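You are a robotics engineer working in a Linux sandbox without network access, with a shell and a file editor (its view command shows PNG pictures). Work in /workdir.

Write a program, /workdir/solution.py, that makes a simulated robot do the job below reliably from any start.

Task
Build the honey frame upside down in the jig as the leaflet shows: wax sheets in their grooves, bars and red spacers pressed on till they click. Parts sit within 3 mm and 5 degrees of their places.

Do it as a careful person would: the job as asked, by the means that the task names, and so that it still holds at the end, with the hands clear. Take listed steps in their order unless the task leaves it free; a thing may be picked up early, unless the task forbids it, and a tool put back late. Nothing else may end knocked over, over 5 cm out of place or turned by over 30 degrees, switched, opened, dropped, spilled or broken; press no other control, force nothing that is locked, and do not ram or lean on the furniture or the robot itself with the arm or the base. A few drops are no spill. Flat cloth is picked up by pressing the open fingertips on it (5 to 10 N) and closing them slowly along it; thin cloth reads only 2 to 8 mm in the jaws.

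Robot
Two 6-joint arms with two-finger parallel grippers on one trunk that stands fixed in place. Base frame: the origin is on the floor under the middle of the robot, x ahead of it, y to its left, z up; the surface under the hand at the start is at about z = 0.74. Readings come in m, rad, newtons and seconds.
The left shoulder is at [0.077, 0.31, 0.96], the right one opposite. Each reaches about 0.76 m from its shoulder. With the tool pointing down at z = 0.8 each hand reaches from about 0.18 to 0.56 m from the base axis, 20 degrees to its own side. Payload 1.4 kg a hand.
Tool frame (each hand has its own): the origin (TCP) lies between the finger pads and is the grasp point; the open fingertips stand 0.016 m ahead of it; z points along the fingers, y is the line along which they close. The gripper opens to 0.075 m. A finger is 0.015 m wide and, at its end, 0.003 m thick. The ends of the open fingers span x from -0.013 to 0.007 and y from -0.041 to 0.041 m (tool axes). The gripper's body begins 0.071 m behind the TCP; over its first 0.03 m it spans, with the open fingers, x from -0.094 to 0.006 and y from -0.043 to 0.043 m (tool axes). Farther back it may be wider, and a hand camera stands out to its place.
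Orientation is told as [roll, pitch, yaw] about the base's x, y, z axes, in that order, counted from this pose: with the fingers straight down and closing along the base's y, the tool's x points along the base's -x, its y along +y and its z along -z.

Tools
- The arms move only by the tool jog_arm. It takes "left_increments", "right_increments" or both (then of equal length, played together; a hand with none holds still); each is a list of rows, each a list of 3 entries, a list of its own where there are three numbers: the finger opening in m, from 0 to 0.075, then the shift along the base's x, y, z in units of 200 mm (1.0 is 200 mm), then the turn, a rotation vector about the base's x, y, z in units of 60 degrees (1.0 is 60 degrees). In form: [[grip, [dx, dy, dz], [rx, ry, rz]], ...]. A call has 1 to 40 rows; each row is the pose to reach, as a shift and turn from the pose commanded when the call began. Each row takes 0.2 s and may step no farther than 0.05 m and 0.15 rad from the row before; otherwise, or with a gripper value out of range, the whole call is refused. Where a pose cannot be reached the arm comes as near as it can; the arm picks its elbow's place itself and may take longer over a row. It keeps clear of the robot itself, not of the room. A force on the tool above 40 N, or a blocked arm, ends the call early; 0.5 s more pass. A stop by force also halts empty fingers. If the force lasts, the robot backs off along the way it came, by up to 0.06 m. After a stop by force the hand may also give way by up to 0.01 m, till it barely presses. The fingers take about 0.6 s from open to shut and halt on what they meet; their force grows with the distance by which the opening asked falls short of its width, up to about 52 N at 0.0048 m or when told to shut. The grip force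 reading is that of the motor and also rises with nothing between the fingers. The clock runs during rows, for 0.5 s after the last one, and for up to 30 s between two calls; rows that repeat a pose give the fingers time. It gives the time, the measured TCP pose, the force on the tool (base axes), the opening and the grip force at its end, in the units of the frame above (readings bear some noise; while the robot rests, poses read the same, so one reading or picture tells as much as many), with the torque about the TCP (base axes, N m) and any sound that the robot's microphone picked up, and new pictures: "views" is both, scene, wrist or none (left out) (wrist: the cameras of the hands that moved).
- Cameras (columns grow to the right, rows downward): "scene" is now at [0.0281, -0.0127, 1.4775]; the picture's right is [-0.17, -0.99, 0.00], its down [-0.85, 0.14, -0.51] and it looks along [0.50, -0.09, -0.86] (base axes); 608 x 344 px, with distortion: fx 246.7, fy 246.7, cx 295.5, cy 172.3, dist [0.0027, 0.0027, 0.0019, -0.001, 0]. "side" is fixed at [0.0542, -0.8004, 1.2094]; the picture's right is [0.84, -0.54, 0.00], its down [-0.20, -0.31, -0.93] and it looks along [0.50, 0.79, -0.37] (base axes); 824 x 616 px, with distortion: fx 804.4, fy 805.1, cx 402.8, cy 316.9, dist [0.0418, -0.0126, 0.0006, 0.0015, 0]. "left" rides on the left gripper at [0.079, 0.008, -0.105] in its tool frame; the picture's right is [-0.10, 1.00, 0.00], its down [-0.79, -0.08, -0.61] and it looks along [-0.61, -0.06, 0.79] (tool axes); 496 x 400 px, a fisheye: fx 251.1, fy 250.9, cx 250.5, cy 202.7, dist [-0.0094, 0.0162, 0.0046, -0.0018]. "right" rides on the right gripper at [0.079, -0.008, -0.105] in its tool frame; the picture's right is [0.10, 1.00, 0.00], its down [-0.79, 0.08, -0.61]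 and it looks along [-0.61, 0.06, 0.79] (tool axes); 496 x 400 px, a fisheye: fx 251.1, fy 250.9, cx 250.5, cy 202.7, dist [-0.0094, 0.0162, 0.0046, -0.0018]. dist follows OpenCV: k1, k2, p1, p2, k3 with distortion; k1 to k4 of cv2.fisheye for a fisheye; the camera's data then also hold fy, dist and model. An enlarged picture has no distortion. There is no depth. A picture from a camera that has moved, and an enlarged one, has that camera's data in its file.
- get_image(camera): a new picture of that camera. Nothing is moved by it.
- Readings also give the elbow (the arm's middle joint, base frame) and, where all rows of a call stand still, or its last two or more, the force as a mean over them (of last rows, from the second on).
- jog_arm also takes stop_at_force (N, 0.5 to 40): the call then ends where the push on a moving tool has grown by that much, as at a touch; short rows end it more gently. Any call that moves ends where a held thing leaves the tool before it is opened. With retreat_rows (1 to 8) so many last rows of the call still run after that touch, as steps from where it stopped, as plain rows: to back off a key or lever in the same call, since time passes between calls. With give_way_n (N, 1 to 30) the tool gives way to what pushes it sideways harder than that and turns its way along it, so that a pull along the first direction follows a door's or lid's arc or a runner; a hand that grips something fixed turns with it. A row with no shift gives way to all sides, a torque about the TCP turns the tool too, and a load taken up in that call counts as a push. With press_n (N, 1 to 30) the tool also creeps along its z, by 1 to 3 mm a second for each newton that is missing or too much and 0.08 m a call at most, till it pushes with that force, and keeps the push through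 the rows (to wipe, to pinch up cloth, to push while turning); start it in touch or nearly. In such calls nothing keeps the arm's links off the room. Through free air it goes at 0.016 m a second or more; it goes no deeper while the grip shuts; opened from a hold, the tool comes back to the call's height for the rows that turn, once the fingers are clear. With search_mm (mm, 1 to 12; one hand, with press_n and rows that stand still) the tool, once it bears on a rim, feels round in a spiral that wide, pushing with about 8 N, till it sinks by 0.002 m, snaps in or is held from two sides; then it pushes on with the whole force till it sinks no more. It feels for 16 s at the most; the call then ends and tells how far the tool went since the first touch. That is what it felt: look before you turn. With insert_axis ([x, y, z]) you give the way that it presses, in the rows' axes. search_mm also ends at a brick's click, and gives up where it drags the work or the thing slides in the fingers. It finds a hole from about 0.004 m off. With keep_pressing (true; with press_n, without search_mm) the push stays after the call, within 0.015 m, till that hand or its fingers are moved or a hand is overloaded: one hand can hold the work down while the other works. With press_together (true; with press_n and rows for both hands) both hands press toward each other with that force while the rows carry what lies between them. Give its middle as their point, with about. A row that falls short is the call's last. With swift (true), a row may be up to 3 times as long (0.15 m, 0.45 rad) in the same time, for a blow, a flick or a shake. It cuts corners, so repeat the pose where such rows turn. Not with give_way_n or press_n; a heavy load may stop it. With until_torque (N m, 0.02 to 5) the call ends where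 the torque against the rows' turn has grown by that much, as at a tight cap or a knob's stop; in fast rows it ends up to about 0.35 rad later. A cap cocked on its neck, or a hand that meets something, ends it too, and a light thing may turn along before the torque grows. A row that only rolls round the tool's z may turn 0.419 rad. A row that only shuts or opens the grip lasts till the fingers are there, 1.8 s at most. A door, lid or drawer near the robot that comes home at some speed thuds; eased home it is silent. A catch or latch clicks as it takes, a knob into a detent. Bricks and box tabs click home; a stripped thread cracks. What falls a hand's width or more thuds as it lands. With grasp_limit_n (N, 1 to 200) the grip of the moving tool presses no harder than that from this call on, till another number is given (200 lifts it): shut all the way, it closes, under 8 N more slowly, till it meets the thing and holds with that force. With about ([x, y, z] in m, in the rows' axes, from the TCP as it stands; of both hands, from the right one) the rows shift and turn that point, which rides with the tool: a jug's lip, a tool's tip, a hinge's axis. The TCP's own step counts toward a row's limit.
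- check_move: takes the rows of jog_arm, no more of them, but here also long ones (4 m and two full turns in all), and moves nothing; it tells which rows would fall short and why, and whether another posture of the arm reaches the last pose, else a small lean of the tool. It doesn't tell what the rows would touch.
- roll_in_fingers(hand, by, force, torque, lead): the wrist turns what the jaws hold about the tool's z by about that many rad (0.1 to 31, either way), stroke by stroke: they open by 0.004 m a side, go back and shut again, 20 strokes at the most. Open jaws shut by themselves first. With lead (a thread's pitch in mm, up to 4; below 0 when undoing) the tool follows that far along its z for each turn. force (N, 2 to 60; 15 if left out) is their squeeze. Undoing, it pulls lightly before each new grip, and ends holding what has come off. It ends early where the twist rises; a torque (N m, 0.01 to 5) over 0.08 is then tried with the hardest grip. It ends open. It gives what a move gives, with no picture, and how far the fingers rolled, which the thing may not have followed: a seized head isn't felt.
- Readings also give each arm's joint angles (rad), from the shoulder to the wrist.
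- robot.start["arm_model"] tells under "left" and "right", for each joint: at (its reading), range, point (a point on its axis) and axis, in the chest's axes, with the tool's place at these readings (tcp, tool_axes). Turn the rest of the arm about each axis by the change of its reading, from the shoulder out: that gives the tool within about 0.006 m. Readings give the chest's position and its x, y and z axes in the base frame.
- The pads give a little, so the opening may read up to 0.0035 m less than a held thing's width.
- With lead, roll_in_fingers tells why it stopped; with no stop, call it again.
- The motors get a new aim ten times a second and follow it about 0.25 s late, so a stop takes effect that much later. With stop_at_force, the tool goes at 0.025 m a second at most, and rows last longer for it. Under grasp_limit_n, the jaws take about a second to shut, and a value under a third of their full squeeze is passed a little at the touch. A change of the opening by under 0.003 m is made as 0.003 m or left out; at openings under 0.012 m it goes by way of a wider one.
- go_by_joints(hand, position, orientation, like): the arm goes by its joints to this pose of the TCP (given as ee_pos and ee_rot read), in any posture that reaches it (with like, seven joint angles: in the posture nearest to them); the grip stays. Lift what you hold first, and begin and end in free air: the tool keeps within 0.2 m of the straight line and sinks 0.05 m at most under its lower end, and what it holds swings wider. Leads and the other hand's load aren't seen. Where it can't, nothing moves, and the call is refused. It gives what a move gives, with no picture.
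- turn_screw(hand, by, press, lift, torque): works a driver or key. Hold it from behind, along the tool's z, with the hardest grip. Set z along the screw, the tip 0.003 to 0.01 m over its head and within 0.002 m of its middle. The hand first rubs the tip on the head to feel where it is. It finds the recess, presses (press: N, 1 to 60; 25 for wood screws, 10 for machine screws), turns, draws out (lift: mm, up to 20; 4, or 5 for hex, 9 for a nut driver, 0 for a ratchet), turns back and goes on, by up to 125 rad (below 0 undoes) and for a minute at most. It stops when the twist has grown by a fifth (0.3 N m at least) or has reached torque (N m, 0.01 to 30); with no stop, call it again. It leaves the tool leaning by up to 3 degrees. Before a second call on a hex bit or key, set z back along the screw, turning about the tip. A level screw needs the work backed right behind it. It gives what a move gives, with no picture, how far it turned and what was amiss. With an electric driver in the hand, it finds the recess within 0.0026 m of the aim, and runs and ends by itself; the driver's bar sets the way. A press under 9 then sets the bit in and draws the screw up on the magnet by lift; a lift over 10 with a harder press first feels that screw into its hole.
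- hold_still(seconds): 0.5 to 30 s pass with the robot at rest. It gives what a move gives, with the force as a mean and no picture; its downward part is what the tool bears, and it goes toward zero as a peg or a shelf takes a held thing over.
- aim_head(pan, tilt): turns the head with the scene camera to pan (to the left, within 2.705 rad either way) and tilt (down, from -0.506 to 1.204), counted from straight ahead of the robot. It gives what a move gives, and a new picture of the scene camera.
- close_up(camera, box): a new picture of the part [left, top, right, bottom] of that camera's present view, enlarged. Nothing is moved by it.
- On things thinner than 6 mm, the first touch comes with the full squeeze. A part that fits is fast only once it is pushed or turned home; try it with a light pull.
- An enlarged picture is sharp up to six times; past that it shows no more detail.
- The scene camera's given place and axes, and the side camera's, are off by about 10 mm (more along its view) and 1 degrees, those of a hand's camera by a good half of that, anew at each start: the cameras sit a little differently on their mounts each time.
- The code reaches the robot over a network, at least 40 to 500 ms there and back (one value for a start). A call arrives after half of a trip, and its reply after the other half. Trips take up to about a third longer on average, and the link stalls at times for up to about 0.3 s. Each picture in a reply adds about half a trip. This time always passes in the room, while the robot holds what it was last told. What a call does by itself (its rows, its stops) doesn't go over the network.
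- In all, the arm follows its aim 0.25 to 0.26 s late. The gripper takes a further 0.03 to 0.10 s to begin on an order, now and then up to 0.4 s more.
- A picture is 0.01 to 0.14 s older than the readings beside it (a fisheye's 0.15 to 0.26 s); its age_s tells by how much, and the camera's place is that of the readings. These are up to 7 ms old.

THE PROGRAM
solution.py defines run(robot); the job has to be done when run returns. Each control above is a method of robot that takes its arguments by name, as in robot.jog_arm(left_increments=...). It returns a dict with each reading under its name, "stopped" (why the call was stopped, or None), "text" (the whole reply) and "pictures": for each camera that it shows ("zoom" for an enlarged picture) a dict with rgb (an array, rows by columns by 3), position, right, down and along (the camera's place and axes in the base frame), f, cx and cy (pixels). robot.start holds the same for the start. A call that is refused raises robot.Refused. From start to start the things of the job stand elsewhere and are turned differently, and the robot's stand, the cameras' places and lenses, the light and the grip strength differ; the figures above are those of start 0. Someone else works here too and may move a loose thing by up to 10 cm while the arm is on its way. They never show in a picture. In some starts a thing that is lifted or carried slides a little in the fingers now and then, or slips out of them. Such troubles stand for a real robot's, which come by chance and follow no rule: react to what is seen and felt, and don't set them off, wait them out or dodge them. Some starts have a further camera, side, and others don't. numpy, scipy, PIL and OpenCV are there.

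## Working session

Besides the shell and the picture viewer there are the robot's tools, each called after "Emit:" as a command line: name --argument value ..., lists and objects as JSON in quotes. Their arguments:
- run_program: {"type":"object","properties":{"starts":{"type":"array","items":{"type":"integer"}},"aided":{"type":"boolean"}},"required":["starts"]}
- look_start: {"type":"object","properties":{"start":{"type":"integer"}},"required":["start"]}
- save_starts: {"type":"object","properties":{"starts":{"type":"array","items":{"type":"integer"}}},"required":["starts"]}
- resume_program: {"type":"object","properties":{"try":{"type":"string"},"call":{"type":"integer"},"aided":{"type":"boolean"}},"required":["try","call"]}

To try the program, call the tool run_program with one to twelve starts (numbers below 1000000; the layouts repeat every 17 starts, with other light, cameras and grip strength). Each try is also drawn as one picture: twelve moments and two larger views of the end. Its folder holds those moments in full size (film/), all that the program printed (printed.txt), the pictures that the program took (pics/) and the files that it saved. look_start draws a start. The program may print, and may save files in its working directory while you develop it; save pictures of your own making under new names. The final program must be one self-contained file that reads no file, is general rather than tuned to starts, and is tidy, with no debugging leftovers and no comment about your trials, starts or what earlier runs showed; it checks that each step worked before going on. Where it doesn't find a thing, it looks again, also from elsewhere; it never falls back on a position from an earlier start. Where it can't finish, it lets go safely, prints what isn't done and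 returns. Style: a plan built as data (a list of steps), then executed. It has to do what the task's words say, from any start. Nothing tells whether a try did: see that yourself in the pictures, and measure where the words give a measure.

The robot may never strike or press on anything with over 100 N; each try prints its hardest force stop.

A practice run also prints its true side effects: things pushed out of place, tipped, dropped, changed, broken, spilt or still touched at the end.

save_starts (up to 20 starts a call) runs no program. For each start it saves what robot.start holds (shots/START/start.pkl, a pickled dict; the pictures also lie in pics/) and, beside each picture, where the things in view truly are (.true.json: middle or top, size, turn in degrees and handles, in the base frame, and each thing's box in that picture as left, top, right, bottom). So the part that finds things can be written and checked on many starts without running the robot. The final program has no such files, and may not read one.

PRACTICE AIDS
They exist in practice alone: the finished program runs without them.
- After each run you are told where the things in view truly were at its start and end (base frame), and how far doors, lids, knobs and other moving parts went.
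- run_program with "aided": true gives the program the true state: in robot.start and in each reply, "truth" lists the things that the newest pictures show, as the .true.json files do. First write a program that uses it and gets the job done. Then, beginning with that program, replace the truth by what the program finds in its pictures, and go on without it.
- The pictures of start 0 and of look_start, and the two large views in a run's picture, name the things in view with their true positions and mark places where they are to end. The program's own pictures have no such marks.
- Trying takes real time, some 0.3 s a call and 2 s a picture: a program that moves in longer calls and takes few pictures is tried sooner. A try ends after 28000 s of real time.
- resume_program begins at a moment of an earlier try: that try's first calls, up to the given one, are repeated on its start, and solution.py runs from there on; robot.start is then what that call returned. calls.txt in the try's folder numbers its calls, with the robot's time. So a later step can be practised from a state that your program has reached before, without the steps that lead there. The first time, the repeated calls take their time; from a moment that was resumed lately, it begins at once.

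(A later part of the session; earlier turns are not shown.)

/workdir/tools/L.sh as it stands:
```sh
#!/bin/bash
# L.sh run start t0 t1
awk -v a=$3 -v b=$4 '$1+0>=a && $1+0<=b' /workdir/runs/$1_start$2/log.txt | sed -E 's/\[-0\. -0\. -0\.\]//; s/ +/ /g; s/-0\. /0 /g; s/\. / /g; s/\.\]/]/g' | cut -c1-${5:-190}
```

Emit:
run_program --starts '[75,76,77,78,79,80,81,82,83,84,85,86]' --aided true

```text
start 75: the program ran to its end; ended at 187 s after 108 calls; force stops 0; side effects: none; picture: runs/035_start75/film.png
truly, at the start (base frame, m): grooved top bar middle [0.672, 0.002, 0.748], turned 92.0 degrees; wax foundation sheet middle [0.451, -0.335, 0.804], turned -90.0 degrees; wax foundation sheet middle [0.509, -0.335, 0.804], turned -90.0 degrees; side bar middle [0.54, 0.405, 0.816], turned -90.0 degrees; side bar middle [0.54, 0.355, 0.816], turned -90.0 degrees; side bar middle [0.54, 0.305, 0.816], turned -90.0 degrees; thin bottom bar middle [0.551, -0.081, 0.745], turned -88.0 degrees; frame spacer middle [0.471, 0.344, 0.747], turned -128.0 degrees; frame spacer middle [0.503, 0.484, 0.747], turned -76.0 degrees
truly, at the end (base frame, m): grooved top bar middle [0.465, 0.02, 0.768], turned 90.0 degrees; wax foundation sheet middle [0.451, -0.335, 0.804], turned -90.0 degrees; wax foundation sheet middle [0.509, -0.335, 0.804], turned -90.0 degrees; side bar middle [0.54, 0.405, 0.816], turned -90.0 degrees; side bar middle [0.54, 0.355, 0.816], turned -90.0 degrees; side bar middle [0.54, 0.305, 0.816], turned -90.0 degrees; thin bottom bar middle [0.551, -0.081, 0.745], turned -88.0 degrees; frame spacer middle [0.471, 0.344, 0.747], turned -128.0 degrees; frame spacer middle [0.503, 0.484, 0.747], turned -76.0 degrees

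start 76: the program ran to its end; ended at 154 s after 99 calls; force stops 0; side effects: none; picture: runs/035_start76/film.png
truly, at the start (base frame, m): grooved top bar middle [0.376, -0.073, 0.748], turned -91.0 degrees; wax foundation sheet middle [0.451, -0.335, 0.804], turned -90.0 degrees; wax foundation sheet middle [0.509, -0.335, 0.804], turned -90.0 degrees; side bar middle [0.54, 0.405, 0.816], turned -90.0 degrees; side bar middle [0.54, 0.355, 0.816], turned -90.0 degrees; side bar middle [0.54, 0.305, 0.816], turned -90.0 degrees; thin bottom bar middle [0.566, 0.007, 0.745], turned -97.0 degrees; frame spacer middle [0.693, 0.334, 0.747], turned -156.0 degrees; frame spacer middle [0.404, 0.313, 0.747], turned 56.0 degrees
truly, at the end (base frame, m): grooved top bar middle [0.465, 0.02, 0.768], turned -90.0 degrees; wax foundation sheet middle [0.451, -0.335, 0.804], turned -90.0 degrees; wax foundation sheet middle [0.509, -0.335, 0.804], turned -90.0 degrees; side bar middle [0.54, 0.405, 0.816], turned -90.0 degrees; side bar middle [0.54, 0.355, 0.816], turned -90.0 degrees; side bar middle [0.54, 0.305, 0.816], turned -90.0 degrees; thin bottom bar middle [0.566, 0.007, 0.745], turned -97.0 degrees; frame spacer middle [0.693, 0.334, 0.747], turned -156.0 degrees; frame spacer middle [0.404, 0.313, 0.747], turned 56.0 degrees

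start 77: the program ran to its end; ended at 703 s after 412 calls; force stops 0; side effects: none; picture: runs/035_start77/film.png
truly, at the start (base frame, m): grooved top bar middle [0.325, 0.024, 0.748], turned 97.0 degrees; wax foundation sheet middle [0.451, -0.385, 0.804], turned -90.0 degrees; wax foundation sheet middle [0.509, -0.385, 0.804], turned -90.0 degrees; side bar middle [0.54, 0.355, 0.816], turned -90.0 degrees; side bar middle [0.54, 0.305, 0.816], turned -90.0 degrees; side bar middle [0.54, 0.255, 0.816], turned -90.0 degrees; thin bottom bar middle [0.585, -0.047, 0.752], turned -72.0 degrees; frame spacer middle [0.709, 0.253, 0.747], turned -9.0 degrees; frame spacer middle [0.59, 0.174, 0.747], turned -118.0 degrees
truly, at the end (base frame, m): grooved top bar middle [0.465, -0.03, 0.768], turned 90.0 degrees; wax foundation sheet middle [0.451, -0.385, 0.804], turned -90.0 degrees; wax foundation sheet middle [0.509, -0.385, 0.804], turned -90.0 degrees; side bar middle [0.54, 0.355, 0.816], turned -90.0 degrees; side bar middle [0.54, 0.305, 0.816], turned -90.0 degrees; side bar middle [0.54, 0.255, 0.816], turned -90.0 degrees; thin bottom bar middle [0.587, -0.047, 0.752], turned -72.0 degrees; frame spacer middle [0.709, 0.253, 0.747], turned -9.0 degrees; frame spacer middle [0.59, 0.174, 0.747], turned -118.0 degrees
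124 setback: dropped on purpose
251 setback: the top bar is not seen where it should be
381 setback: the top bar has been moved
621 setback: the top bar does not go in
630 setback: no hand can move the top bar on from where it is
639 setback: no hand can move the top bar on from where it is
648 setback: no hand can move the top bar on from where it is
657 setback: no hand can move the top bar on from where it is
666 setback: no hand can move the top bar on from where it is
702 NOT DONE: lay the top bar in the jig, groove up

start 78: the program ran to its end; ended at 173 s after 103 calls; force stops 0; side effects: none; picture: runs/035_start78/film.png
truly, at the start (base frame, m): grooved top bar middle [0.343, -0.098, 0.748], turned 94.0 degrees; wax foundation sheet middle [0.451, -0.435, 0.804], turned -90.0 degrees; wax foundation sheet middle [0.509, -0.435, 0.804], turned -90.0 degrees; side bar middle [0.54, 0.305, 0.816], turned -90.0 degrees; side bar middle [0.54, 0.255, 0.816], turned -90.0 degrees; side bar middle [0.54, 0.205, 0.816], turned -90.0 degrees; thin bottom bar middle [0.555, -0.092, 0.745], turned -86.0 degrees; frame spacer middle [0.581, 0.114, 0.747], turned 82.0 degrees; frame spacer middle [0.637, 0.159, 0.747], turned -156.0 degrees
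truly, at the end (base frame, m): grooved top bar middle [0.465, -0.08, 0.768], turned 90.0 degrees; wax foundation sheet middle [0.451, -0.435, 0.804], turned -90.0 degrees; wax foundation sheet middle [0.509, -0.435, 0.804], turned -90.0 degrees; side bar middle [0.54, 0.305, 0.816], turned -90.0 degrees; side bar middle [0.54, 0.255, 0.816], turned -90.0 degrees; side bar middle [0.54, 0.205, 0.816], turned -90.0 degrees; thin bottom bar middle [0.555, -0.092, 0.745], turned -86.0 degrees; frame spacer middle [0.581, 0.114, 0.747], turned 82.0 degrees; frame spacer middle [0.637, 0.159, 0.747], turned -156.0 degrees

start 79: the program ran to its end; ended at 219 s after 103 calls; force stops 0; side effects: none; picture: runs/035_start79/film.png
truly, at the start (base frame, m): grooved top bar middle [0.564, -0.143, 0.748], turned -91.0 degrees; wax foundation sheet middle [0.451, -0.485, 0.804], turned -90.0 degrees; wax foundation sheet middle [0.509, -0.485, 0.804], turned -90.0 degrees; side bar middle [0.54, 0.255, 0.816], turned -90.0 degrees; side bar middle [0.54, 0.205, 0.816], turned -90.0 degrees; side bar middle [0.54, 0.155, 0.816], turned -90.0 degrees; thin bottom bar middle [0.605, -0.13, 0.755], turned -90.0 degrees; frame spacer middle [0.372, 0.227, 0.747], turned -88.0 degrees; frame spacer middle [0.619, 0.088, 0.747], turned -113.0 degrees
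truly, at the end (base frame, m): grooved top bar middle [0.465, -0.13, 0.768], turned -90.0 degrees; wax foundation sheet middle [0.451, -0.485, 0.804], turned -90.0 degrees; wax foundation sheet middle [0.509, -0.485, 0.804], turned -90.0 degrees; side bar middle [0.54, 0.255, 0.816], turned -90.0 degrees; side bar middle [0.54, 0.205, 0.816], turned -90.0 degrees; side bar middle [0.54, 0.155, 0.816], turned -90.0 degrees; thin bottom bar middle [0.605, -0.13, 0.755], turned -90.0 degrees; frame spacer middle [0.372, 0.227, 0.747], turned -88.0 degrees; frame spacer middle [0.619, 0.088, 0.747], turned -113.0 degrees

start 80: the program ran to its end; ended at 479 s after 168 calls; force stops 0; side effects: none; picture: runs/035_start80/film.png
truly, at the start (base frame, m): grooved top bar middle [0.554, -0.047, 0.748], turned -92.0 degrees; wax foundation sheet middle [0.451, -0.385, 0.804], turned -90.0 degrees; wax foundation sheet middle [0.509, -0.385, 0.804], turned -90.0 degrees; side bar middle [0.54, 0.355, 0.816], turned -90.0 degrees; side bar middle [0.54, 0.305, 0.816], turned -90.0 degrees; side bar middle [0.54, 0.255, 0.816], turned -90.0 degrees; thin bottom bar middle [0.605, -0.028, 0.755], turned -90.0 degrees; frame spacer middle [0.604, 0.353, 0.747], turned 30.0 degrees; frame spacer middle [0.394, -0.042, 0.747], turned 34.0 degrees
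truly, at the end (base frame, m): grooved top bar middle [0.465, -0.03, 0.768], turned -90.0 degrees; wax foundation sheet middle [0.451, -0.385, 0.804], turned -90.0 degrees; wax foundation sheet middle [0.509, -0.385, 0.804], turned -90.0 degrees; side bar middle [0.54, 0.355, 0.816], turned -90.0 degrees; side bar middle [0.54, 0.305, 0.816], turned -90.0 degrees; side bar middle [0.42, -0.014, 0.751], turned 180.0 degrees; thin bottom bar middle [0.605, -0.028, 0.755], turned -90.0 degrees; frame spacer middle [0.604, 0.353, 0.747], turned 30.0 degrees; frame spacer middle [0.393, -0.042, 0.747], turned 34.0 degrees
191 setback: dropped on purpose
211 setback: no hand can move the side bar on from where it is
250 setback: no hand can move the side bar on from where it is
283 setback: no hand can move the side bar on from where it is
316 setback: no hand can move the side bar on from where it is
348 setback: no hand can move the side bar on from where it is
381 setback: no hand can move the side bar on from where it is
414 setback: no hand can move the side bar on from where it is
447 setback: no hand can move the side bar on from where it is
479 NOT DONE: press on the middle side bar

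start 81: the program ran to its end; ended at 527 s after 167 calls; force stops 0; side effects: none; picture: runs/035_start81/film.png
truly, at the start (base frame, m): grooved top bar middle [0.548, -0.041, 0.748], turned -88.0 degrees; wax foundation sheet middle [0.451, -0.385, 0.804], turned -90.0 degrees; wax foundation sheet middle [0.509, -0.385, 0.804], turned -90.0 degrees; side bar middle [0.54, 0.355, 0.816], turned -90.0 degrees; side bar middle [0.54, 0.305, 0.816], turned -90.0 degrees; side bar middle [0.54, 0.255, 0.816], turned -90.0 degrees; thin bottom bar middle [0.605, -0.03, 0.755], turned -90.0 degrees; frame spacer middle [0.361, 0.201, 0.747], turned 65.0 degrees; frame spacer middle [0.47, 0.308, 0.747], turned 29.0 degrees
truly, at the end (base frame, m): grooved top bar middle [0.465, -0.03, 0.768], turned -90.0 degrees; wax foundation sheet middle [0.451, -0.385, 0.804], turned -90.0 degrees; wax foundation sheet middle [0.509, -0.385, 0.804], turned -90.0 degrees; side bar middle [0.54, 0.355, 0.816], turned -90.0 degrees; side bar middle [0.54, 0.305, 0.816], turned -90.0 degrees; side bar middle [0.413, -0.177, 0.744], turned -175.0 degrees; thin bottom bar middle [0.605, -0.03, 0.755], turned -90.0 degrees; frame spacer middle [0.361, 0.201, 0.747], turned 65.0 degrees; frame spacer middle [0.47, 0.308, 0.747], turned 29.0 degrees
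230 setback: dropped on purpose
251 setback: no hand can move the side bar on from where it is
288 setback: no hand can move the side bar on from where it is
322 setback: no hand can move the side bar on from where it is
356 setback: no hand can move the side bar on from where it is
390 setback: no hand can move the side bar on from where it is
424 setback: no hand can move the side bar on from where it is
458 setback: no hand can move the side bar on from where it is
492 setback: no hand can move the side bar on from where it is
526 NOT DONE: press on the middle side bar

start 82: the program ran to its end; ended at 331 s after 191 calls; force stops 0; side effects: none; picture: runs/035_start82/film.png
truly, at the start (base frame, m): grooved top bar middle [0.332, -0.112, 0.748], turned 66.0 degrees; wax foundation sheet middle [0.451, -0.435, 0.804], turned -90.0 degrees; wax foundation sheet middle [0.509, -0.435, 0.804], turned -90.0 degrees; side bar middle [0.54, 0.305, 0.816], turned -90.0 degrees; side bar middle [0.54, 0.255, 0.816], turned -90.0 degrees; side bar middle [0.54, 0.205, 0.816], turned -90.0 degrees; thin bottom bar middle [0.547, -0.061, 0.745], turned -97.0 degrees; frame spacer middle [0.413, 0.204, 0.747], turned 144.0 degrees; frame spacer middle [0.392, 0.319, 0.747], turned -160.0 degrees
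truly, at the end (base frame, m): grooved top bar middle [0.465, -0.08, 0.768], turned 90.0 degrees; wax foundation sheet middle [0.451, -0.435, 0.804], turned -90.0 degrees; wax foundation sheet middle [0.509, -0.435, 0.804], turned -90.0 degrees; side bar middle [0.54, 0.305, 0.816], turned -90.0 degrees; side bar middle [0.54, 0.255, 0.816], turned -90.0 degrees; side bar middle [0.465, -0.08, 0.83], turned -90.0 degrees; thin bottom bar middle [0.547, -0.061, 0.745], turned -97.0 degrees; frame spacer middle [0.413, 0.204, 0.747], turned 144.0 degrees; frame spacer middle [0.392, 0.319, 0.747], turned -160.0 degrees
191 setback: dropped on purpose

start 83: the program ran to its end; ended at 423 s after 199 calls; force stops 0; side effects: none; picture: runs/035_start83/film.png
truly, at the start (base frame, m): grooved top bar middle [0.542, 0.034, 0.748], turned -87.0 degrees; wax foundation sheet middle [0.451, -0.285, 0.804], turned -90.0 degrees; wax foundation sheet middle [0.509, -0.285, 0.804], turned -90.0 degrees; side bar middle [0.54, 0.455, 0.816], turned -90.0 degrees; side bar middle [0.54, 0.405, 0.816], turned -90.0 degrees; side bar middle [0.54, 0.355, 0.816], turned -90.0 degrees; thin bottom bar middle [0.605, 0.07, 0.755], turned -90.0 degrees; frame spacer middle [0.656, 0.322, 0.747], turned -36.0 degrees; frame spacer middle [0.322, 0.105, 0.747], turned -118.0 degrees
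truly, at the end (base frame, m): grooved top bar middle [0.465, 0.07, 0.768], turned -90.0 degrees; wax foundation sheet middle [0.451, -0.285, 0.804], turned -90.0 degrees; wax foundation sheet middle [0.509, -0.285, 0.804], turned -90.0 degrees; side bar middle [0.54, 0.455, 0.816], turned -90.0 degrees; side bar middle [0.54, 0.405, 0.816], turned -90.0 degrees; side bar middle [0.54, 0.355, 0.816], turned -90.0 degrees; thin bottom bar middle [0.605, 0.07, 0.755], turned -90.0 degrees; frame spacer middle [0.656, 0.322, 0.747], turned -36.0 degrees; frame spacer middle [0.466, 0.261, 0.768], turned 90.0 degrees
230 setback: dropped on purpose
300 setback: the left arm was stopped: stopped in row 6 (left hand): the held thing left the tool; the commanded pose is no

start 84: the program ran to its end; ended at 313 s after 166 calls; force stops 0; side effects: none; picture: runs/035_start84/film.png
truly, at the start (base frame, m): grooved top bar middle [0.561, -0.062, 0.748], turned -89.0 degrees; wax foundation sheet middle [0.451, -0.385, 0.804], turned -90.0 degrees; wax foundation sheet middle [0.509, -0.385, 0.804], turned -90.0 degrees; side bar middle [0.54, 0.355, 0.816], turned -90.0 degrees; side bar middle [0.54, 0.305, 0.816], turned -90.0 degrees; side bar middle [0.54, 0.255, 0.816], turned -90.0 degrees; thin bottom bar middle [0.63, -0.017, 0.745], turned -90.0 degrees; frame spacer middle [0.608, 0.282, 0.747], turned -35.0 degrees; frame spacer middle [0.341, 0.076, 0.747], turned 111.0 degrees
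truly, at the end (base frame, m): grooved top bar middle [0.465, -0.03, 0.768], turned -90.0 degrees; wax foundation sheet middle [0.451, -0.385, 0.804], turned -90.0 degrees; wax foundation sheet middle [0.509, -0.385, 0.804], turned -90.0 degrees; side bar middle [0.54, 0.355, 0.816], turned -90.0 degrees; side bar middle [0.54, 0.305, 0.816], turned -90.0 degrees; side bar middle [0.54, 0.255, 0.816], turned -90.0 degrees; thin bottom bar middle [0.63, -0.017, 0.745], turned -90.0 degrees; frame spacer middle [0.608, 0.282, 0.747], turned -35.0 degrees; frame spacer middle [0.466, -0.221, 0.768], turned -90.0 degrees
184 setback: the spacer is not seen where it should be

start 85: the program ran to its end; ended at 332 s after 179 calls; force stops 0; side effects: none; picture: runs/035_start85/film.png
truly, at the start (base frame, m): grooved top bar middle [0.647, -0.208, 0.748], turned 87.0 degrees; wax foundation sheet middle [0.451, -0.385, 0.804], turned -90.0 degrees; wax foundation sheet middle [0.509, -0.385, 0.804], turned -90.0 degrees; side bar middle [0.54, 0.355, 0.816], turned -90.0 degrees; side bar middle [0.54, 0.305, 0.816], turned -90.0 degrees; side bar middle [0.54, 0.255, 0.816], turned -90.0 degrees; thin bottom bar middle [0.605, -0.03, 0.755], turned -90.0 degrees; frame spacer middle [0.467, 0.312, 0.747], turned -122.0 degrees; frame spacer middle [0.537, 0.109, 0.747], turned -24.0 degrees
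truly, at the end (base frame, m): grooved top bar middle [0.465, -0.03, 0.768], turned 90.0 degrees; wax foundation sheet middle [0.451, -0.385, 0.804], turned -90.0 degrees; wax foundation sheet middle [0.509, -0.385, 0.804], turned -90.0 degrees; side bar middle [0.54, 0.355, 0.816], turned -90.0 degrees; side bar middle [0.54, 0.305, 0.816], turned -90.0 degrees; side bar middle [0.54, 0.255, 0.816], turned -90.0 degrees; thin bottom bar middle [0.605, -0.03, 0.755], turned -90.0 degrees; frame spacer middle [0.467, 0.312, 0.747], turned -122.0 degrees; frame spacer middle [0.466, -0.221, 0.768], turned 90.0 degrees

start 86: the program ran to its end; ended at 713 s after 306 calls; force stops 2, the hardest at 40 N; side effects: none; picture: runs/035_start86/film.png
truly, at the start (base frame, m): grooved top bar middle [0.556, -0.136, 0.748], turned -86.0 degrees; wax foundation sheet middle [0.451, -0.435, 0.804], turned -90.0 degrees; wax foundation sheet middle [0.509, -0.435, 0.804], turned -90.0 degrees; side bar middle [0.54, 0.305, 0.816], turned -90.0 degrees; side bar middle [0.54, 0.255, 0.816], turned -90.0 degrees; side bar middle [0.54, 0.205, 0.816], turned -90.0 degrees; thin bottom bar middle [0.653, -0.107, 0.745], turned -103.0 degrees; frame spacer middle [0.62, 0.275, 0.747], turned 95.0 degrees; frame spacer middle [0.296, 0.083, 0.747], turned -70.0 degrees
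truly, at the end (base frame, m): grooved top bar middle [0.465, -0.08, 0.768], turned -90.0 degrees; wax foundation sheet middle [0.451, -0.435, 0.804], turned -90.0 degrees; wax foundation sheet middle [0.509, -0.435, 0.804], turned -90.0 degrees; side bar middle [0.54, 0.305, 0.816], turned -90.0 degrees; side bar middle [0.54, 0.255, 0.816], turned -90.0 degrees; side bar middle [0.54, 0.205, 0.816], turned -90.0 degrees; thin bottom bar middle [0.653, -0.107, 0.745], turned -103.0 degrees; frame spacer middle [0.62, 0.275, 0.747], turned 95.0 degrees; frame spacer middle [0.465, 0.111, 0.768], turned 90.0 degrees
217 setback: dropped on purpose
343 setback: the spacer has been moved
426 setback: the right arm was stopped: stopped in row 3 (right hand): the force on the tool passed its limit at 40 N (the 
466 setback: the right arm was stopped: stopped in row 6 (right hand): the force on the tool passed its limit at 40 N (the 
568 setback: the spacer cannot be brought there as it is held
```

```bash
cd /workdir; grep -c "no drop pose" runs/035_start*/log.txt; tools/L.sh 035 77 100 720 170 | grep -v "steady\|slide\|travel\|  off\|aim_here\|jaws" | head -120
```

```text
runs/035_start75/log.txt:1
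runs/035_start76/log.txt:1
runs/035_start77/log.txt:0
runs/035_start78/log.txt:1
runs/035_start79/log.txt:1
runs/035_start80/log.txt:0
runs/035_start81/log.txt:0
runs/035_start82/log.txt:0
runs/035_start83/log.txt:0
runs/035_start84/log.txt:1
runs/035_start85/log.txt:1
runs/035_start86/log.txt:0
 101.1 == grasp done TRUE [-140 54 8] yaw 97.0 tilt 0 est [-139.3 54.3 8.3]
 103.6 v007 r:0.00/0 d0.4 r:0.96/99 d0.4 s:0.00/0 d1.4 s:0.00/0 d1.4 s:0.96/15 d1.4 | top bar 0.78 0.81/514 [-140.7 51.5 17.5 -1.1 0.5 7.5] mv0.8 f3 t0.4
 103.6 == lift done purchase 7.4 TRUE [-141 52 25] yaw 97.0 tilt 0 est [-140.7 51.7 25.5]
 103.6 off r start [0 0 20] 13 33
 122.2 DROPPING [91 30.8 95.6 -5.1 -76.3 -5.3]
 124.0 PRINT setback: dropped on purpose
 138.3 find top bar scene v008 False False | 0.48/7@[62,30,9]u1 0.47/3@[68,30,11]u-0 0.47/10@[63,30,8]u-1 0.50/9@[62,30,11]u0 t1
 147.6 v009 l:0.86/127 d1.1 f2 t0.2
 147.6 find top bar left v010 False False | 0.32/0@[61,32,19]u1 0.36/8@[61,33,18]u-1 0.40/9@[65,31,11]u0 t1
 162.7 v011 r:0.83/129 d3.0 f2 t0.1
 162.7 find top bar right v012 False False | 0.50/6@[60,29,8]u1 0.43/1@[68,31,11]u-0 0.45/4@[60,29,8]u-1 0.31/-13@[60,30,11]u0 t1
 177.2 v013 l:0.86/90 d1.3 f2 t0.2
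 177.2 find top bar left v014 False False | 0.34/-15@[67,31,11]u-0 0.31/-18@[66,27,11]u0 t1
 190.2 v015 r:0.77/87 d1.4 f2 t0.1
 190.2 find top bar right v016 False False | 0.38/-6@[66,31,11]u-0 0.43/1@[62,31,11]u0 0.31/14@[256,-111,8]u1 t1
 204.3 v017 l:0.89/68 d1.9 f2 t0.1
 204.3 find top bar left v018 False False | 0.33/-3@[60,34,12]u0 t1
 212.2 v019 l:0.77/38 d1.5 f2 t0.1
 212.2 find top bar left v020 [43.8 -50.2 39.3 -19.8 -77.5 0.4] TRUE [62 29 12] yaw 95.0 tilt 30 est [36.2 -48.3 40.7] | 0.40/5@[45,-51,33]u-0 0.70/10@[36,-48,41]u0 t1
 212.2 ##### top bar via [-3.3 88.6 221.6 -13.2 10.2 42.9] r0.27@[0,-140,8] w16 t11 k10 t23.7
 251.2 v021 r:0.80/90 d0.0 s:0.86/173 d0.0 s:0.85/206 d0.0 | top bar NOT 0.06 0.29/265 [43.8 -50.2 39.3 -19.8 -77.5 0.4] mv0.0 f12 t1.1 stray top bar 8
 251.2 PRINT setback: the top bar is not seen where it should be
 256.2 off r start [0 0 10] 21 29
 265.9 find top bar scene v022 False False | 0.50/9@[62,30,9]u1 0.47/4@[68,30,11]u-0 0.50/13@[63,30,8]u-1 0.50/10@[62,30,11]u0 t1
 274.5 v023 r:0.87/85 d2.0 f2 t0.1
 274.5 find top bar right v024 False False | t1
 280.4 v025 r:0.92/102 d1.7 f2 t0.1
 280.4 find top bar right v026 False False | 0.37/-1@[61,33,8]u1 0.53/8@[67,31,11]u-0 0.39/-0@[60,29,8]u-1 0.48/7@[62,30,11]u0 0.30/5@[263,-64,8]u1 t1
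 293.8 v027 l:0.88/146 d0.5 f2 t0.1
 293.8 find top bar left v028 False False | 0.32/-7@[39,-49,48]u0 0.34/-3@[62,40,8]u1 0.43/3@[66,27,11]u-0 0.45/6@[65,24,8]u-1 0.43/5@[62,29,11]u0 t1
 300.4 v029 l:0.89/98 d2.1 f2 t0.1
 300.4 find top bar left v030 False False | 0.32/-3@[63,28,8]u-1 0.33/-11@[62,28,11]u-0 t1
 314.1 v031 r:0.86/84 d1.6 f2 t0.1
 314.1 find top bar right v032 False False | 0.39/-7@[61,31,8]u1 0.41/-2@[62,30,8]u-1 0.35/-11@[61,26,11]u0 0.37/-0@[86,-244,8]u1 0.32/1@[81,-260,11]u0 0.34/-0@[89,-249,8
 320.6 v033 r:0.81/57 d3.2 f2 t0.1
 320.6 find top bar right v034 False False | 0.52/5@[36,27,34]u1 0.31/-2@[30,24,31]u0 t1
 337.1 v035 l:0.81/96 d2.1 f2 t0.1
 337.1 find top bar left v036 False False | 0.41/2@[60,30,8]u1 0.43/3@[68,30,11]u-0 0.48/5@[61,29,8]u-1 t1
 343.8 v037 l:0.91/74 d1.3 f2 t0.1
 343.8 find top bar left v038 False False | 0.43/3@[64,31,8]u1 0.49/6@[67,29,12]u-0 0.44/2@[64,30,8]u-1 0.44/3@[61,29,11]u0 t1
 343.8 find top bar scene v039 [62.9 29.9 15.9 -9.1 179.7 0.1] TRUE [62 29 12] yaw 95.0 tilt 30 est [62.9 29.9 7.9] | 0.50/8@[62,30,8]u1 0.48/5@[68,30,11]u-0 0.50/13@[63,
 343.8 ##### top bar via [-127.6 51.8 257.7 -88.2 -42 -67.2] r0.28@[0,-140,8] w22 t5 k0 t19.0
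 373.9 off r goal [0 0 10] 19 28
 381.2 v040 r:0.79/162 d1.8 s:0.82/200 d2.7 s:0.83/197 d2.7 | top bar 0.47 0.49/187 [62.9 29.3 16.1 -8.5 179.7 -0.3] mv0.6 f12 t1.0
 381.2 find top bar scene v041 [61.5 29.3 0.6 0 -0.2 5.3] TRUE [62 29 12] yaw 95.0 tilt 30 est [61.5 29.3 8.6] | 0.46/11@[60,29,8]u-1 0.44/9@[60,29,8]u-1 0.46/10@[60,29,8
 381.2 PRINT setback: the top bar has been moved
 393.5 off r start [0 0 10] 26 33
 404.0 ##### top bar SEAT [0 0 20 0 0 0] r0.20@[0,-50,10] w22 t35 k0 t0.2
 404.0 off r goal [0 0 20] 15 33
 412.4 v042 r:0.87/166 d1.5 s:0.78/158 d0.4 s:0.82/197 d0.4 | top bar 0.33 0.35/290 [60.6 29 1.7 0 -0.7 5.3] mv1.4 f12 t1.4
 412.4 find top bar scene v043 False False | 0.39/-2@[60,29,10]u1 0.39/-3@[60,29,10]u1 0.40/1@[60,29,10]u1 0.48/8@[61,29,9]u1 0.48/4@[68,30,11]u-0 0.36/5@[61,29,8]u-1 0.5
 426.1 v044 r:0.88/158 d0.6 s:0.79/164 d0.1 s:0.84/196 d0.1 | top bar 0.32 0.35/292 [60.9 29 1.7 0 -0.9 5.3] mv0.2 f12 t1.5
 426.1 find top bar scene v045 [61.4 28.9 0.7 -0.1 -0.2 5.2] TRUE [62 29 12] yaw 95.0 tilt 30 est [61.3 28.9 8.7] | 0.38/-2@[60,29,10]u1 0.39/-2@[60,29,10]u1 0.40/1@[61,2
 453.6 == grasp done TRUE [60 29 12] yaw 95.0 tilt 28 est [61.3 28.9 8.7]
 456.8 v046 r:0.83/83 d2.6 s:0.77/160 d0.5 s:0.89/199 d0.5 | top bar 0.31 0.34/358 [60.1 26.2 30 -0.5 -7.5 4.8] mv1.5 f16 t2.2
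 456.8 == lift done purchase 7.9 TRUE [59 26 40] yaw 95.0 tilt 28 est [59.1 26.2 38 ]
 456.8 off r goal [0 0 10] 18 28
 456.8 off r start [0 0 30] 6 28
 474.5 v047 l:0.00/0 d2.3 l:0.94/165 d2.3 l:0.92/39 d2.3 r:0.89/18 d2.1 s:0.83/105 d0.5 s:0.83/94 d0.5 s:0.78/96 d0.5 | top bar 0.85 0.88/658 [1.4 -0.5 55.4 -0.8 -19.9 0.
 481.6 v048 l:0.00/0 d0.3 l:0.82/144 d0.3 l:0.66/30 d0.3 r:0.72/4 d1.7 s:0.64/73 d0.5 s:0.89/91 d0.5 s:0.79/98 d0.5 | top bar 0.62 0.76/637 [2.4 -1.8 40.7 -0.3 -0.9 0.2] 
 496.7 v049 l:0.00/0 d0.7 l:0.89/124 d0.7 l:0.77/47 d0.7 r:0.94/10 d0.3 s:0.54/79 d0.4 s:0.87/112 d0.4 s:0.78/125 d0.4 | top bar 0.61 0.75/640 [-0.4 -0.3 33.4 -0.3 -0.1 0
 502.8 part [2.2 1.5 30.4 0.3 -0.4 0 ] w25.9 F[-0.1 -0.3 1.6]
 505.2 part [4.4 1 30 0.3 -1 -0.1] w25.9 F[0.9 -0.1 1.9]
 507.2 v050 l:0.00/0 d0.2 l:0.83/150 d0.2 l:0.65/43 d0.2 r:0.87/9 d2.4 s:0.55/71 d0.2 s:0.90/95 d0.2 s:0.82/96 d0.2 | top bar 0.69 0.78/655 [5.5 0.8 40.4 0.3 -1.2 0 ] mv2
 514.6 v051 l:0.00/0 d0.2 l:0.83/138 d0.2 l:0.74/40 d0.2 r:0.97/11 d2.0 s:0.52/68 d0.2 s:0.89/95 d0.2 s:0.80/99 d0.2 | top bar 0.63 0.77/639 [1.6 1.9 37.6 -0.2 -0.2 0.3] 
 524.5 part [1 -0.2 30.3 -0.1 0 -0.2] w25.9 F[-10.1 -1.6 0.7]
 526.9 part [3.9 1 30.4 0.5 -0.7 -0.2] w25.9 F[7.6 1.1 1.8]
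 529.4 part [1.2 -0.7 30 -0.1 -0.2 -0.2] [0 0 -1.2] w25.9 F[3.1 -0.4 3.4]
 531.6 part [6.4 -1.5 29.2 -0.6 -1.5 0 ] [0 0 -2.4] w25.9 F[10.9 1.4 3.4]
 537.4 v052 l:0.83/157 d1.0 l:0.83/165 d1.0 l:0.75/215 d1.0 r:0.85/9 d0.6 s:0.63/76 d0.5 s:0.91/75 d0.5 s:0.80/69 d0.5 | top bar 0.70 0.76/700 [7.5 -3.4 39 -1 -1.6 0.2] m
 544.8 v053 l:0.81/116 d0.3 l:0.88/150 d0.3 l:0.82/162 d0.3 r:0.96/9 d0.6 s:0.66/73 d0.1 s:0.91/79 d0.1 s:0.91/70 d0.1 | top bar 0.62 0.70/656 [0.9 -0.7 34.7 -0.2 -0.3 0 
 550.9 part [1.5 -0.2 30.2 0 0 -0.4] w25.9 F[6.1 1 0.5]
 553.2 part [1.7 0.7 30.1 0.5 -0.3 -0.2] w25.9 F[-3.6 -0.5 1.3]
 555.4 part [0.7 -1.1 29.4 -0.2 0 -0.3] [0 0 -1.2] w25.9 F[-9.1 -1 1.3]
 557.6 part [1.5 -1.6 29.1 -0.5 -0.4 -0.1] [0 0 -2.4] w25.9 F[2.4 -0.1 2.6]
 559.6 v054 l:0.82/143 d0.5 l:0.86/158 d0.5 l:0.77/204 d0.5 r:0.97/9 d0.4 s:0.66/75 d0.2 s:0.90/80 d0.2 s:0.78/72 d0.2 | top bar 0.72 0.81/727 [2.2 -2.4 41.3 -0.5 -0.4 -0
 567.0 v055 l:0.84/113 d0.2 l:0.92/142 d0.2 l:0.85/148 d0.2 r:0.89/12 d0.8 s:0.55/79 d0.2 s:0.86/84 d0.2 s:0.76/81 d0.2 | top bar 0.63 0.71/692 [0 -0.3 34.1 -0.2 0.1 0.1]
 576.9 part [3.1 0.5 30.4 0.3 -0.3 -0.1] w25.9 F[5.8 0.5 1.6]
 579.3 part [3.2 0.9 30.3 0.3 -0.1 -0.3] w25.9 F[6.5 0.7 1.7]
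 581.5 part [3.7 -0.7 29.9 -0.1 -0.5 0.1] [0 0 -1.2] w25.9 F[8.8 1.2 1.7]
 583.8 part [5.2 -1.5 28.6 -0.5 -1.1 0.1] [0 0 -2.4] w25.9 F[-9.7 -2 3.1]
 586.3 part [5.1 1.4 30.3 0.4 -0.8 0 ] w25.9 F[9.9 1.6 1.3]
 588.7 part [1.2 -0.5 29.8 -0.1 0.2 0 ] [0 0 -1.2] w25.9 F[-8.9 -1.8 0.4]
 590.9 part [2.8 -1.3 29.2 -0.4 -0.2 -0.1] [0 0 -2.4] w25.9 F[2.5 0.6 2 ]
 596.9 v056 l:0.83/196 d1.4 l:0.76/106 d1.4 r:0.79/4 d0.6 s:0.57/73 d0.3 s:0.86/74 d0.3 s:0.83/104 d0.3 | top bar 0.71 0.76/698 [4.8 -0.8 41.8 -0.3 -0.5 0 ] mv0.8 f4 t0.7
 603.8 v057 l:0.84/180 d0.3 l:0.91/84 d0.3 r:0.98/11 d0.6 s:0.57/82 d0.1 s:0.74/94 d0.1 s:0.68/133 d0.1 | top bar 0.67 0.72/682 [-0.5 0 34.4 0.1 0 0.1] mv0.7 f4 t0.7
 609.3 part [0.4 0.2 32.1 0 -0.2 0 ] w25.9 F[4.3 0.4 -1.5]
 611.8 part [-1.3 1 30.6 0.3 -0.2 0 ] w25.9 F[6.9 1 -1.4]
 614.2 part [1.1 0.5 30 0.1 -0.6 0.1] w25.9 F[3.1 -0.5 0 ]
 616.3 part [-1.5 0 29.4 -0.2 -0.2 0 ] [0 0 -1.2] w25.9 F[-10.5 -3.1 0.7]
 618.5 part [2.7 -1.9 28.5 -0.7 -0.9 0 ] [0 0 -2.4] w25.9 F[4.3 -0.5 2.8]
 620.7 PRINT setback: the top bar does not go in
 630.4 PRINT setback: no hand can move the top bar on from where it is
 639.2 PRINT setback: no hand can move the top bar on from where it is
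 648.4 PRINT setback: no hand can move the top bar on from where it is
 657.3 PRINT setback: no hand can move the top bar on from where it is
 666.4 PRINT setback: no hand can move the top bar on from where it is
 675.0 part [3.7 -2.5 34 -0.8 -1 -0.2] w25.9 F[-2.4 0.4 -0.6]
 677.4 part [6.1 -1.2 29.6 -0.2 -1.5 -0.2] w25.9 F[-4.1 -0.8 0.8]
 680.0 part [5.2 -1.6 29.3 -0.1 -1.1 -0.3] w25.9 F[2 0.2 2.7]
 681.9 part [5.1 -2.5 29.3 -0.3 -1.4 -0.1] [0 0 -1.2] w25.9 F[-1.8 0.2 0.8]
 684.1 part [5.5 -1.8 28.8 -0.5 -1.4 0 ] [0 0 -2.4] w25.9 F[7 1.7 1.9]
 688.7 == let_go done TRUE [0 0 28] yaw 90.0 tilt 0 est [5.3 -1.7 36.8]
 691.5 off r start [-11 0 16] 12 28
 702.5 PRINT NOT DONE: lay the top bar in the jig, groove up
 702.5 END cpu 130
```

```bash
cd /workdir && for f in runs/0[12]*_start*/log.txt runs/03[0-35]_start*/log.txt; do n=$(grep -c "left the tool\|left the fingers" $f); if [ $n -gt 0 ]; then echo "$f: $(grep -m1 -B400 'left the tool\|left the fingers' $f | grep '#####' | tail -1 | cut -c1-60) || $(grep 'left the tool\|left the fingers' $f | head -1 | cut -c1-30) || $(grep -A200 -m1 'left the tool\|left the fingers' $f | grep -o 'TRUE.*tilt [0-9]*' | head -1)"; fi; done 2>/dev/null
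```

```text
runs/021_start0/log.txt:   61.5 ##### top bar SEAT [0. 0. 20. 0. 0. 0.] r0.74@[0,-25, ||   97.4    >> stopped in row 9  || TRUE [197. -125. 8.] yaw 83.0 tilt 180
runs/021_start6/log.txt:  143.4 ##### top bar SEAT [0. 0. 20. 0. 0. 0.] l1.24@[0,50,1 ||  198.9    >> stopped in row 3  || 
runs/024_start6/log.txt:   54.6 ##### top bar SEAT [0. 0. 20. 0. 0. 0.] l1.66@[0,140, ||   87.4    >> stopped in row 9  || 
runs/026_start33/log.txt:   73.9 ##### top bar SEAT [0. 0. 20. 0. 0. 0.] r0.18@[0,-25, ||  115.5    >> stopped in row 9  || TRUE [68. -38. 8.] yaw -90.0 tilt 0
runs/028_start42/log.txt: 1157.8 ##### spacer SEAT [0. -190.3 20.4 0.  0.  0. ] r0.66@ || 1204.7    >> stopped in row 32 || TRUE [-157. -382. 18.] yaw -152.0 tilt 90
runs/032_start35/log.txt:   67.0 ##### top bar SEAT [0. 0. 20. 0. 0. 0.] r0.10@[0,-25, ||  101.9    >> stopped in row 6  || TRUE [86. -58. 8.] yaw -86.0 tilt 0
runs/033_start47/log.txt:   71.5 ##### top bar SEAT [0. 0. 20. 0. 0. 0.] r0.09@[0,-25, ||  118.5    >> stopped in row 11 || TRUE [104. -3. 8.] yaw -94.0 tilt 180
runs/035_start83/log.txt:  244.1 ##### spacer via [-130. 300. 0. 0. 0. -12.] l0.23@[0, ||  298.8    >> stopped in row 6  || TRUE [-78. 51. 7.] yaw 120.0 tilt 0
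```

```bash
cd /workdir && tools/L.sh 035 86 210 720 200 | grep -v "steady\|  off\|aim_here\|jaws\|part \[" | cut -c1-200 | head -90
```

```text
 214.4 travel l 3 [-1.11 0.85 0.39 -2.71 0.18 1.11] [-1 2 3 8 2 -7] w36.2 F[-0.7 2.2 0.5]
 215.8 slide l [0.4 1.6 -1.3 0.4 0 0.2] miss2.0 w36.2 F[-1.4 2.1 1.1]
 215.8 DROPPING [-101.7 -161.7 89.3 -82.8 18.7 81.8]
 217.3 PRINT setback: dropped on purpose
 219.7 off l start [0 6 8] 19 28
 221.7 slide l [0.1 -0.7 2.1 -0.2 0 -0.2] miss0.9 w70.3 F[1.8 -5.1 -4 ]
 232.1 travel l 2 [0.32 -0.25 0.34 -0.34 0 0 ] [-4 -6 -1 -5 5 5] w70.3 F[2.1 -0.8 0.9]
 232.9 v014 s:0.73/285 d0.3 s:0.79/275 d0.3 s:0.73/348 d0.3 | top bar 0.64 0.66/387 [0.1 -0.1 20.7 0.2 -1 0.1] mv0.7 f3 t0.5
 232.9 find spacer scene v015 [-140.7 -128.6 14.8 143.9 -108.2 0 ] TRUE [-141 -129 7] yaw -164.0 tilt 180 est [-140.7 -128.6 7.4] | 0.36/9@[-140,-126,10]u0 0.77/33@[-141,-129,7]u-1 0.34/-1@[-144,-127,
 232.9 ##### spacer via [-90 -120 14.8 67.3 -167 0 ] r0.00@[0,0,7] w20 t0 k0 t64.6
 232.9 off r goal [0 0 10] 20 29
 271.4 travel r 1 [0.49 0.33 0.66 -0.98 -0.01 1.41] [-2 2 0 4 1 -0] w41.5 F[0.3 -0.3 1.2]
 271.4 v016 r:0.00/0 d0.8 s:0.00/0 d0.0 | spacer 0.89 0.95/75 [-140.9 -128.9 14.8 144.1 -107.9 0 ] mv0.3 f2 t0.1
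 271.4 find spacer right v017 [-140.8 -128.8 14.8 144 -108 0 ] TRUE [-141 -129 7] yaw -164.0 tilt 180 est [-140.8 -128.8 7.4] | 0.55/19@[-141,-129,7]u1 0.69/63@[-141,-129,7]u-1 t1
 278.8 slide r [-1.8 -0.8 -0.3 -0.3 0.4 -0.1] miss2.0 w41.5 F[0.3 0 1.6]
 284.4 == grasp done TRUE [-141 -128 8] yaw -163.0 tilt 180 est [-140.8 -128.8 7.4]
 286.8 slide r [1.8 1.7 1.9 0.4 -0.5 0 ] miss2.6 w19.0 F[1 -0.4 -1.5]
 286.8 v018 r:0.87/55 d1.2 s:1.00/7 d0.0 | spacer 0.52 0.63/53 [-137.8 -126.5 36.2 -143.8 107.3 -0.3] mv1.3 f9 t0.3
 286.8 == lift done purchase 6.8 TRUE [-139 -127 30] yaw -163.0 tilt 179 est [-137.7 -126.5 28.8]
 286.8 off r goal [0 0 10] 21 31
 286.8 off r start [0 0 10] 21 31
 289.6 slide r [1.9 1.6 1.8 0.4 -0.6 -0.1] miss2.6 w19.0 F[0.1 0.7 -0.6]
 295.1 travel r 2 [0.37 0.6 0.27 -0.85 -0.01 0.45] [1 2 2 4 0 -1] w19.0 F[-2.3 -0.9 0.7]
 295.1 v019 r:0.67/69 d2.6 s:0.77/132 d0.5 | spacer 0.60 0.67/87 [-93.3 -119.2 46.4 66.9 -166.2 1.2] mv2.2 f4 t0.2
 297.7 slide r [-1.1 -0.2 -1.2 0 0.1 0.2] miss1.3 w19.0 F[0.9 -0.5 0.5]
 297.7 v020 r:0.73/58 d0.3 s:0.79/134 d0.4 | spacer 0.61 0.67/87 [-90.7 -120.4 32.2 -67.4 166.7 0.1] mv0.6 f4 t0.2
 304.9 == put done purchase 6.7 TRUE [-90 -121 8] yaw 134.0 tilt 180 est [-90.2 -119.8 7.7]
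 309.2 slide r [0.9 0.6 0.6 0.1 -0.2 0.1] miss1.1 w33.0 F[0.5 -1.8 -1 ]
 309.2 == let_go done TRUE [-90 -121 8] yaw 134.0 tilt 180 est [-90.2 -119.8 7.7]
 309.2 v021 r:0.70/62 d1.9 s:0.76/115 d0.3 | spacer 0.62 0.76/114 [-89.5 -121.4 14.8 67.6 -166.8 0 ] mv1.4 f4 t0.2
 309.2 ##### spacer via [-130.3 187.4 10 -2.5 126.1 -126.1] l0.23@[0,0,4] w37 t50 k0 t16.9
 309.2 off r start [0 0 10] 19 29
 328.9 slide r [1 0.8 2.6 0 -0.2 0 ] miss1.5 w33.0 F[1.4 1.4 -0.2]
 333.8 travel r 1 [-0.32 -0.25 0.34 -0.34 0 0 ] [1 -8 -4 0 -7 -0] w33.0 F[1.5 -0.1 1.4]
 334.6 off l goal [0 0 10] 24 31
 343.1 travel l 2 [-1.14 0.82 0.03 -1.85 0.26 0.2 ] [1 -5 2 4 4 -2] w59.2 F[0.6 -0.7 2.7]
 343.1 v022 l:0.86/120 d2.6 s:0.90/77 d0.2 | spacer 0.79 0.86/64 [-89.1 -121.6 14.8 67.1 -167 0 ] mv0.5 f4 t0.2
 343.1 find spacer left v023 [-88.8 -121.6 14.8 167.1 66.8 0 ] TRUE [-90 -121 8] yaw 134.0 tilt 180 est [-88.8 -121.6 7.4] | 0.69/48@[-89,-122,7]u-1 t1
 343.1 PRINT setback: the spacer has been moved
 355.8 travel l 2 [0.32 -0.25 0.34 -0.34 0 0 ] [0 -4 -1 -3 -5 -9] w59.2 F[2.4 -0.1 1.2]
 356.6 v024 s:0.73/285 d0.7 s:0.75/277 d0.7 s:0.71/348 d0.7 | top bar 0.61 0.64/386 [0.3 -0.1 20.6 0.1 -1.4 0 ] mv0.7 f3 t0.3
 356.6 ##### spacer via [-132.6 113.1 10 -88.9 16.2 -16.2] r0.24@[0,0,6] w37 t40 k0 t16.4
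 356.6 off r goal [0 0 10] 20 29
 381.7 travel r 1 [0.77 0.58 0.66 -1.22 -0.71 1.62] [-1 0 4 -3 6 -0] w59.0 F[0.1 0 1.8]
 381.7 v025 r:0.71/99 d1.5 s:0.76/83 d0.1 | spacer 0.79 0.87/42 [-89.2 -121.2 14.8 166.9 67.5 0 ] mv0.5 f4 t0.2
 381.7 find spacer right v026 False False | 0.43/10@[-89,-121,7]u1 0.41/11@[-89,-121,7]u-1 0.40/-1@[-99,-124,18]u0 0.38/-3@[-99,-124,18]u0 t1
 389.3 slide r [-1.2 -0.3 3.1 -0.4 0.5 0 ] miss1.5 w59.0 F[-2.6 -2.9 7.2]
 405.8 == grasp done TRUE [-87 -119 7] yaw 135.0 tilt 180 est [-89.2 -121.2 7.4]
 408.2 slide r [-4.2 -3.3 -6.4 -0.4 1.1 0 ] miss5.9 w36.2 F[-0.2 -0.7 -1.1]
 410.5 slide r [-3.2 -1.3 -6.2 0 0.8 0 ] miss4.0 w36.2 F[0.2 -0.9 0.2]
 410.5 v027 r:0.73/180 d1.1 s:0.76/104 d0.4 | spacer 0.49 0.71/27 [-86.2 -117.8 33.2 -166.7 -67.8 0.9] mv3.1 f12 t0.5
 410.5 == lift done purchase 6.5 TRUE [-87 -118 27] yaw 134.0 tilt 179 est [-86.2 -117.8 25.8]
 410.5 off r goal [0 0 10] 21 31
 410.5 off r start [0 0 10] 18 28
 413.4 slide r [-3.5 -2.5 -7.2 -0.3 1.3 -0.1] miss5.1 w36.2 F[-1.1 -1 0 ]
 415.6 slide r [-3.6 -2 -5.8 -0.3 1.2 0 ] miss4.7 w36.2 F[-0.6 -0.8 0.2]
 424.1 travel r 2 [0.79 0.5 0.75 -2.07 0.31 0.33] [2 16 3 -4 5 -2] w36.2 F[-0.3 -0.3 0.9]
 424.1 v028 r:0.80/75 d4.1 s:0.91/28 d0.3 | spacer 0.77 0.92/22 [-138.8 107.2 33.3 -89.5 16.6 -15.3] mv4.5 f3 t0.2
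 425.7 >> stopped in row 3 (right hand): the force on the tool passed its limit at 40 N (the readings are from after the stop); the commanded pose is now the measured one
 426.5 PRINT setback: the right arm was stopped: stopped in row 3 (right hand): the force on the tool passed its limit at 40 N (the readings are from after the stop); the commanded pose is now the mea
 428.9 ##### spacer via [-92.3 173 10 -89.2 14.1 -14.1] r0.10@[0,0,1] w36 t47 k1 t22.6
 428.9 off r goal [0 0 10] 21 31
 428.9 off r start [0 0 30] 2 32
 454.4 slide r [1.5 1.8 -0.1 0.1 -0.2 -0.1] miss2.4 w36.2 F[1.4 0.2 -1 ]
 458.1 travel r 2 [0.82 0.69 0.38 -1.87 0.32 0.34] [-1 -1 5 9 1 5] w36.2 F[-2.4 -2.4 1.5]
 458.1 v029 r:0.74/116 d3.0 s:0.85/68 d0.1 | spacer 0.79 0.93/22 [-92.2 168.5 36.9 -90 13.4 -12.9] mv3.3 f4 t0.3
 462.6 v030 r:0.78/49 d0.9 s:0.92/72 d0.3 | spacer 0.66 0.81/18 [-93.5 172.9 18.7 -89.3 14.1 -13.9] mv1.1 f4 t0.3
 464.8 >> stopped in row 6 (right hand): the force on the tool passed its limit at 40 N (the readings are from after the stop); the commanded pose is now the measured one
 465.6 PRINT setback: the right arm was stopped: stopped in row 6 (right hand): the force on the tool passed its limit at 40 N (the readings are from after the stop); the commanded pose is now the mea
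 468.1 ##### spacer via [-91.7 232.8 10 13.7 120.4 120.4] r0.11@[0,0,2] w36 t49 k0 t30.2
 468.1 off r goal [0 0 10] 21 31
 468.1 off r start [0 0 30] 1 31
 500.9 slide r [-1 -0.3 -0.3 -0.2 0.1 -0.2] miss1.1 w36.2 F[-0.4 -1.1 -0.7]
 504.2 travel r 2 [0.9 0.82 0.12 -1.75 0.31 0.33] [-2 -2 4 11 6 5] w36.2 F[-2.8 -3 1.9]
 504.2 v031 r:0.84/92 d1.9 s:0.00/0 d0.0 | spacer 0.79 0.97/18 [-92.4 229.4 39 -89.9 10.5 -10 ] mv2.1 f3 t0.2
 508.8 v032 r:0.77/46 d2.5 s:0.50/2 d0.1 | spacer 0.62 0.82/18 [-95.1 232.6 17.6 -89.8 10.3 -10.2] mv3.0 f3 t0.2
 513.8 == put done purchase 6.3 TRUE [-86 240 11] yaw 119.0 tilt 91 est [-88.4 241.4 12.1]
 517.9 slide r [-1.4 -1.4 -1.1 -0.1 0.2 0.2] miss2.0 w50.3 F[-1.8 -2.7 0.2]
 517.9 == let_go done TRUE [-86 241 10] yaw 77.0 tilt 90 est [-88.4 241.4 12.1]
 517.9 v033 r:0.78/77 d1.1 s:0.00/0 d0.2 | spacer 0.83 0.90/48 [-88.2 234 10 -89.6 10.1 -10.1] mv3.6 f3 t0.2
 517.9 ##### spacer SEAT [0 190.3 20.4 0 0 0 ] l1.26@[0,0,12] w37 t40 k0 t6.2
 517.9 off r start [-1 -4 9] 20 28
 526.7 slide r [0.4 -1.4 -0.7 -0.1 0.2 0.1] miss1.4 w50.3 F[0.4 -0.6 2 ]
 534.2 travel r 2 [-0.32 -0.25 0.34 -0.34 0 0 ] [2 -11 3 -7 0 -2] w50.3 F[1.7 -0.6 1 ]
 535.0 off l goal [0 0 20] 17 31
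 540.8 travel l 1 [0.08 0.56 0.63 -1.21 -0.66 1.37] [1 4 -2 6 9 -2] w59.2 F[-0.3 0.2 2.3]
 540.8 v034 l:0.86/95 d4.1 s:0.71/158 d1.1 | spacer 0.86 0.89/112 [-87.8 233.4 10 -89.6 9.8 -9.8] mv0.7 f4 t0.2
 540.8 find spacer left v035 [-87.7 233.4 10 -89.6 9.9 -9.9] TRUE [-86 241 10] yaw 77.0 tilt 90 est [-86.1 240.6 10 ] | 0.74/38@[-86,241,10]u-0 t1
 546.0 v036 l:0.82/116 d1.0 s:0.72/158 d0.6 | spacer 0.85 0.88/111 [-87.9 233.4 10 -89.6 9.8 -9.8] mv0.2 f4 t0.2
 548.8 slide l [-1.3 3 1.1 0 0.6 0.1] miss3.2 w59.0 F[-1.6 3.2 6.8]
```

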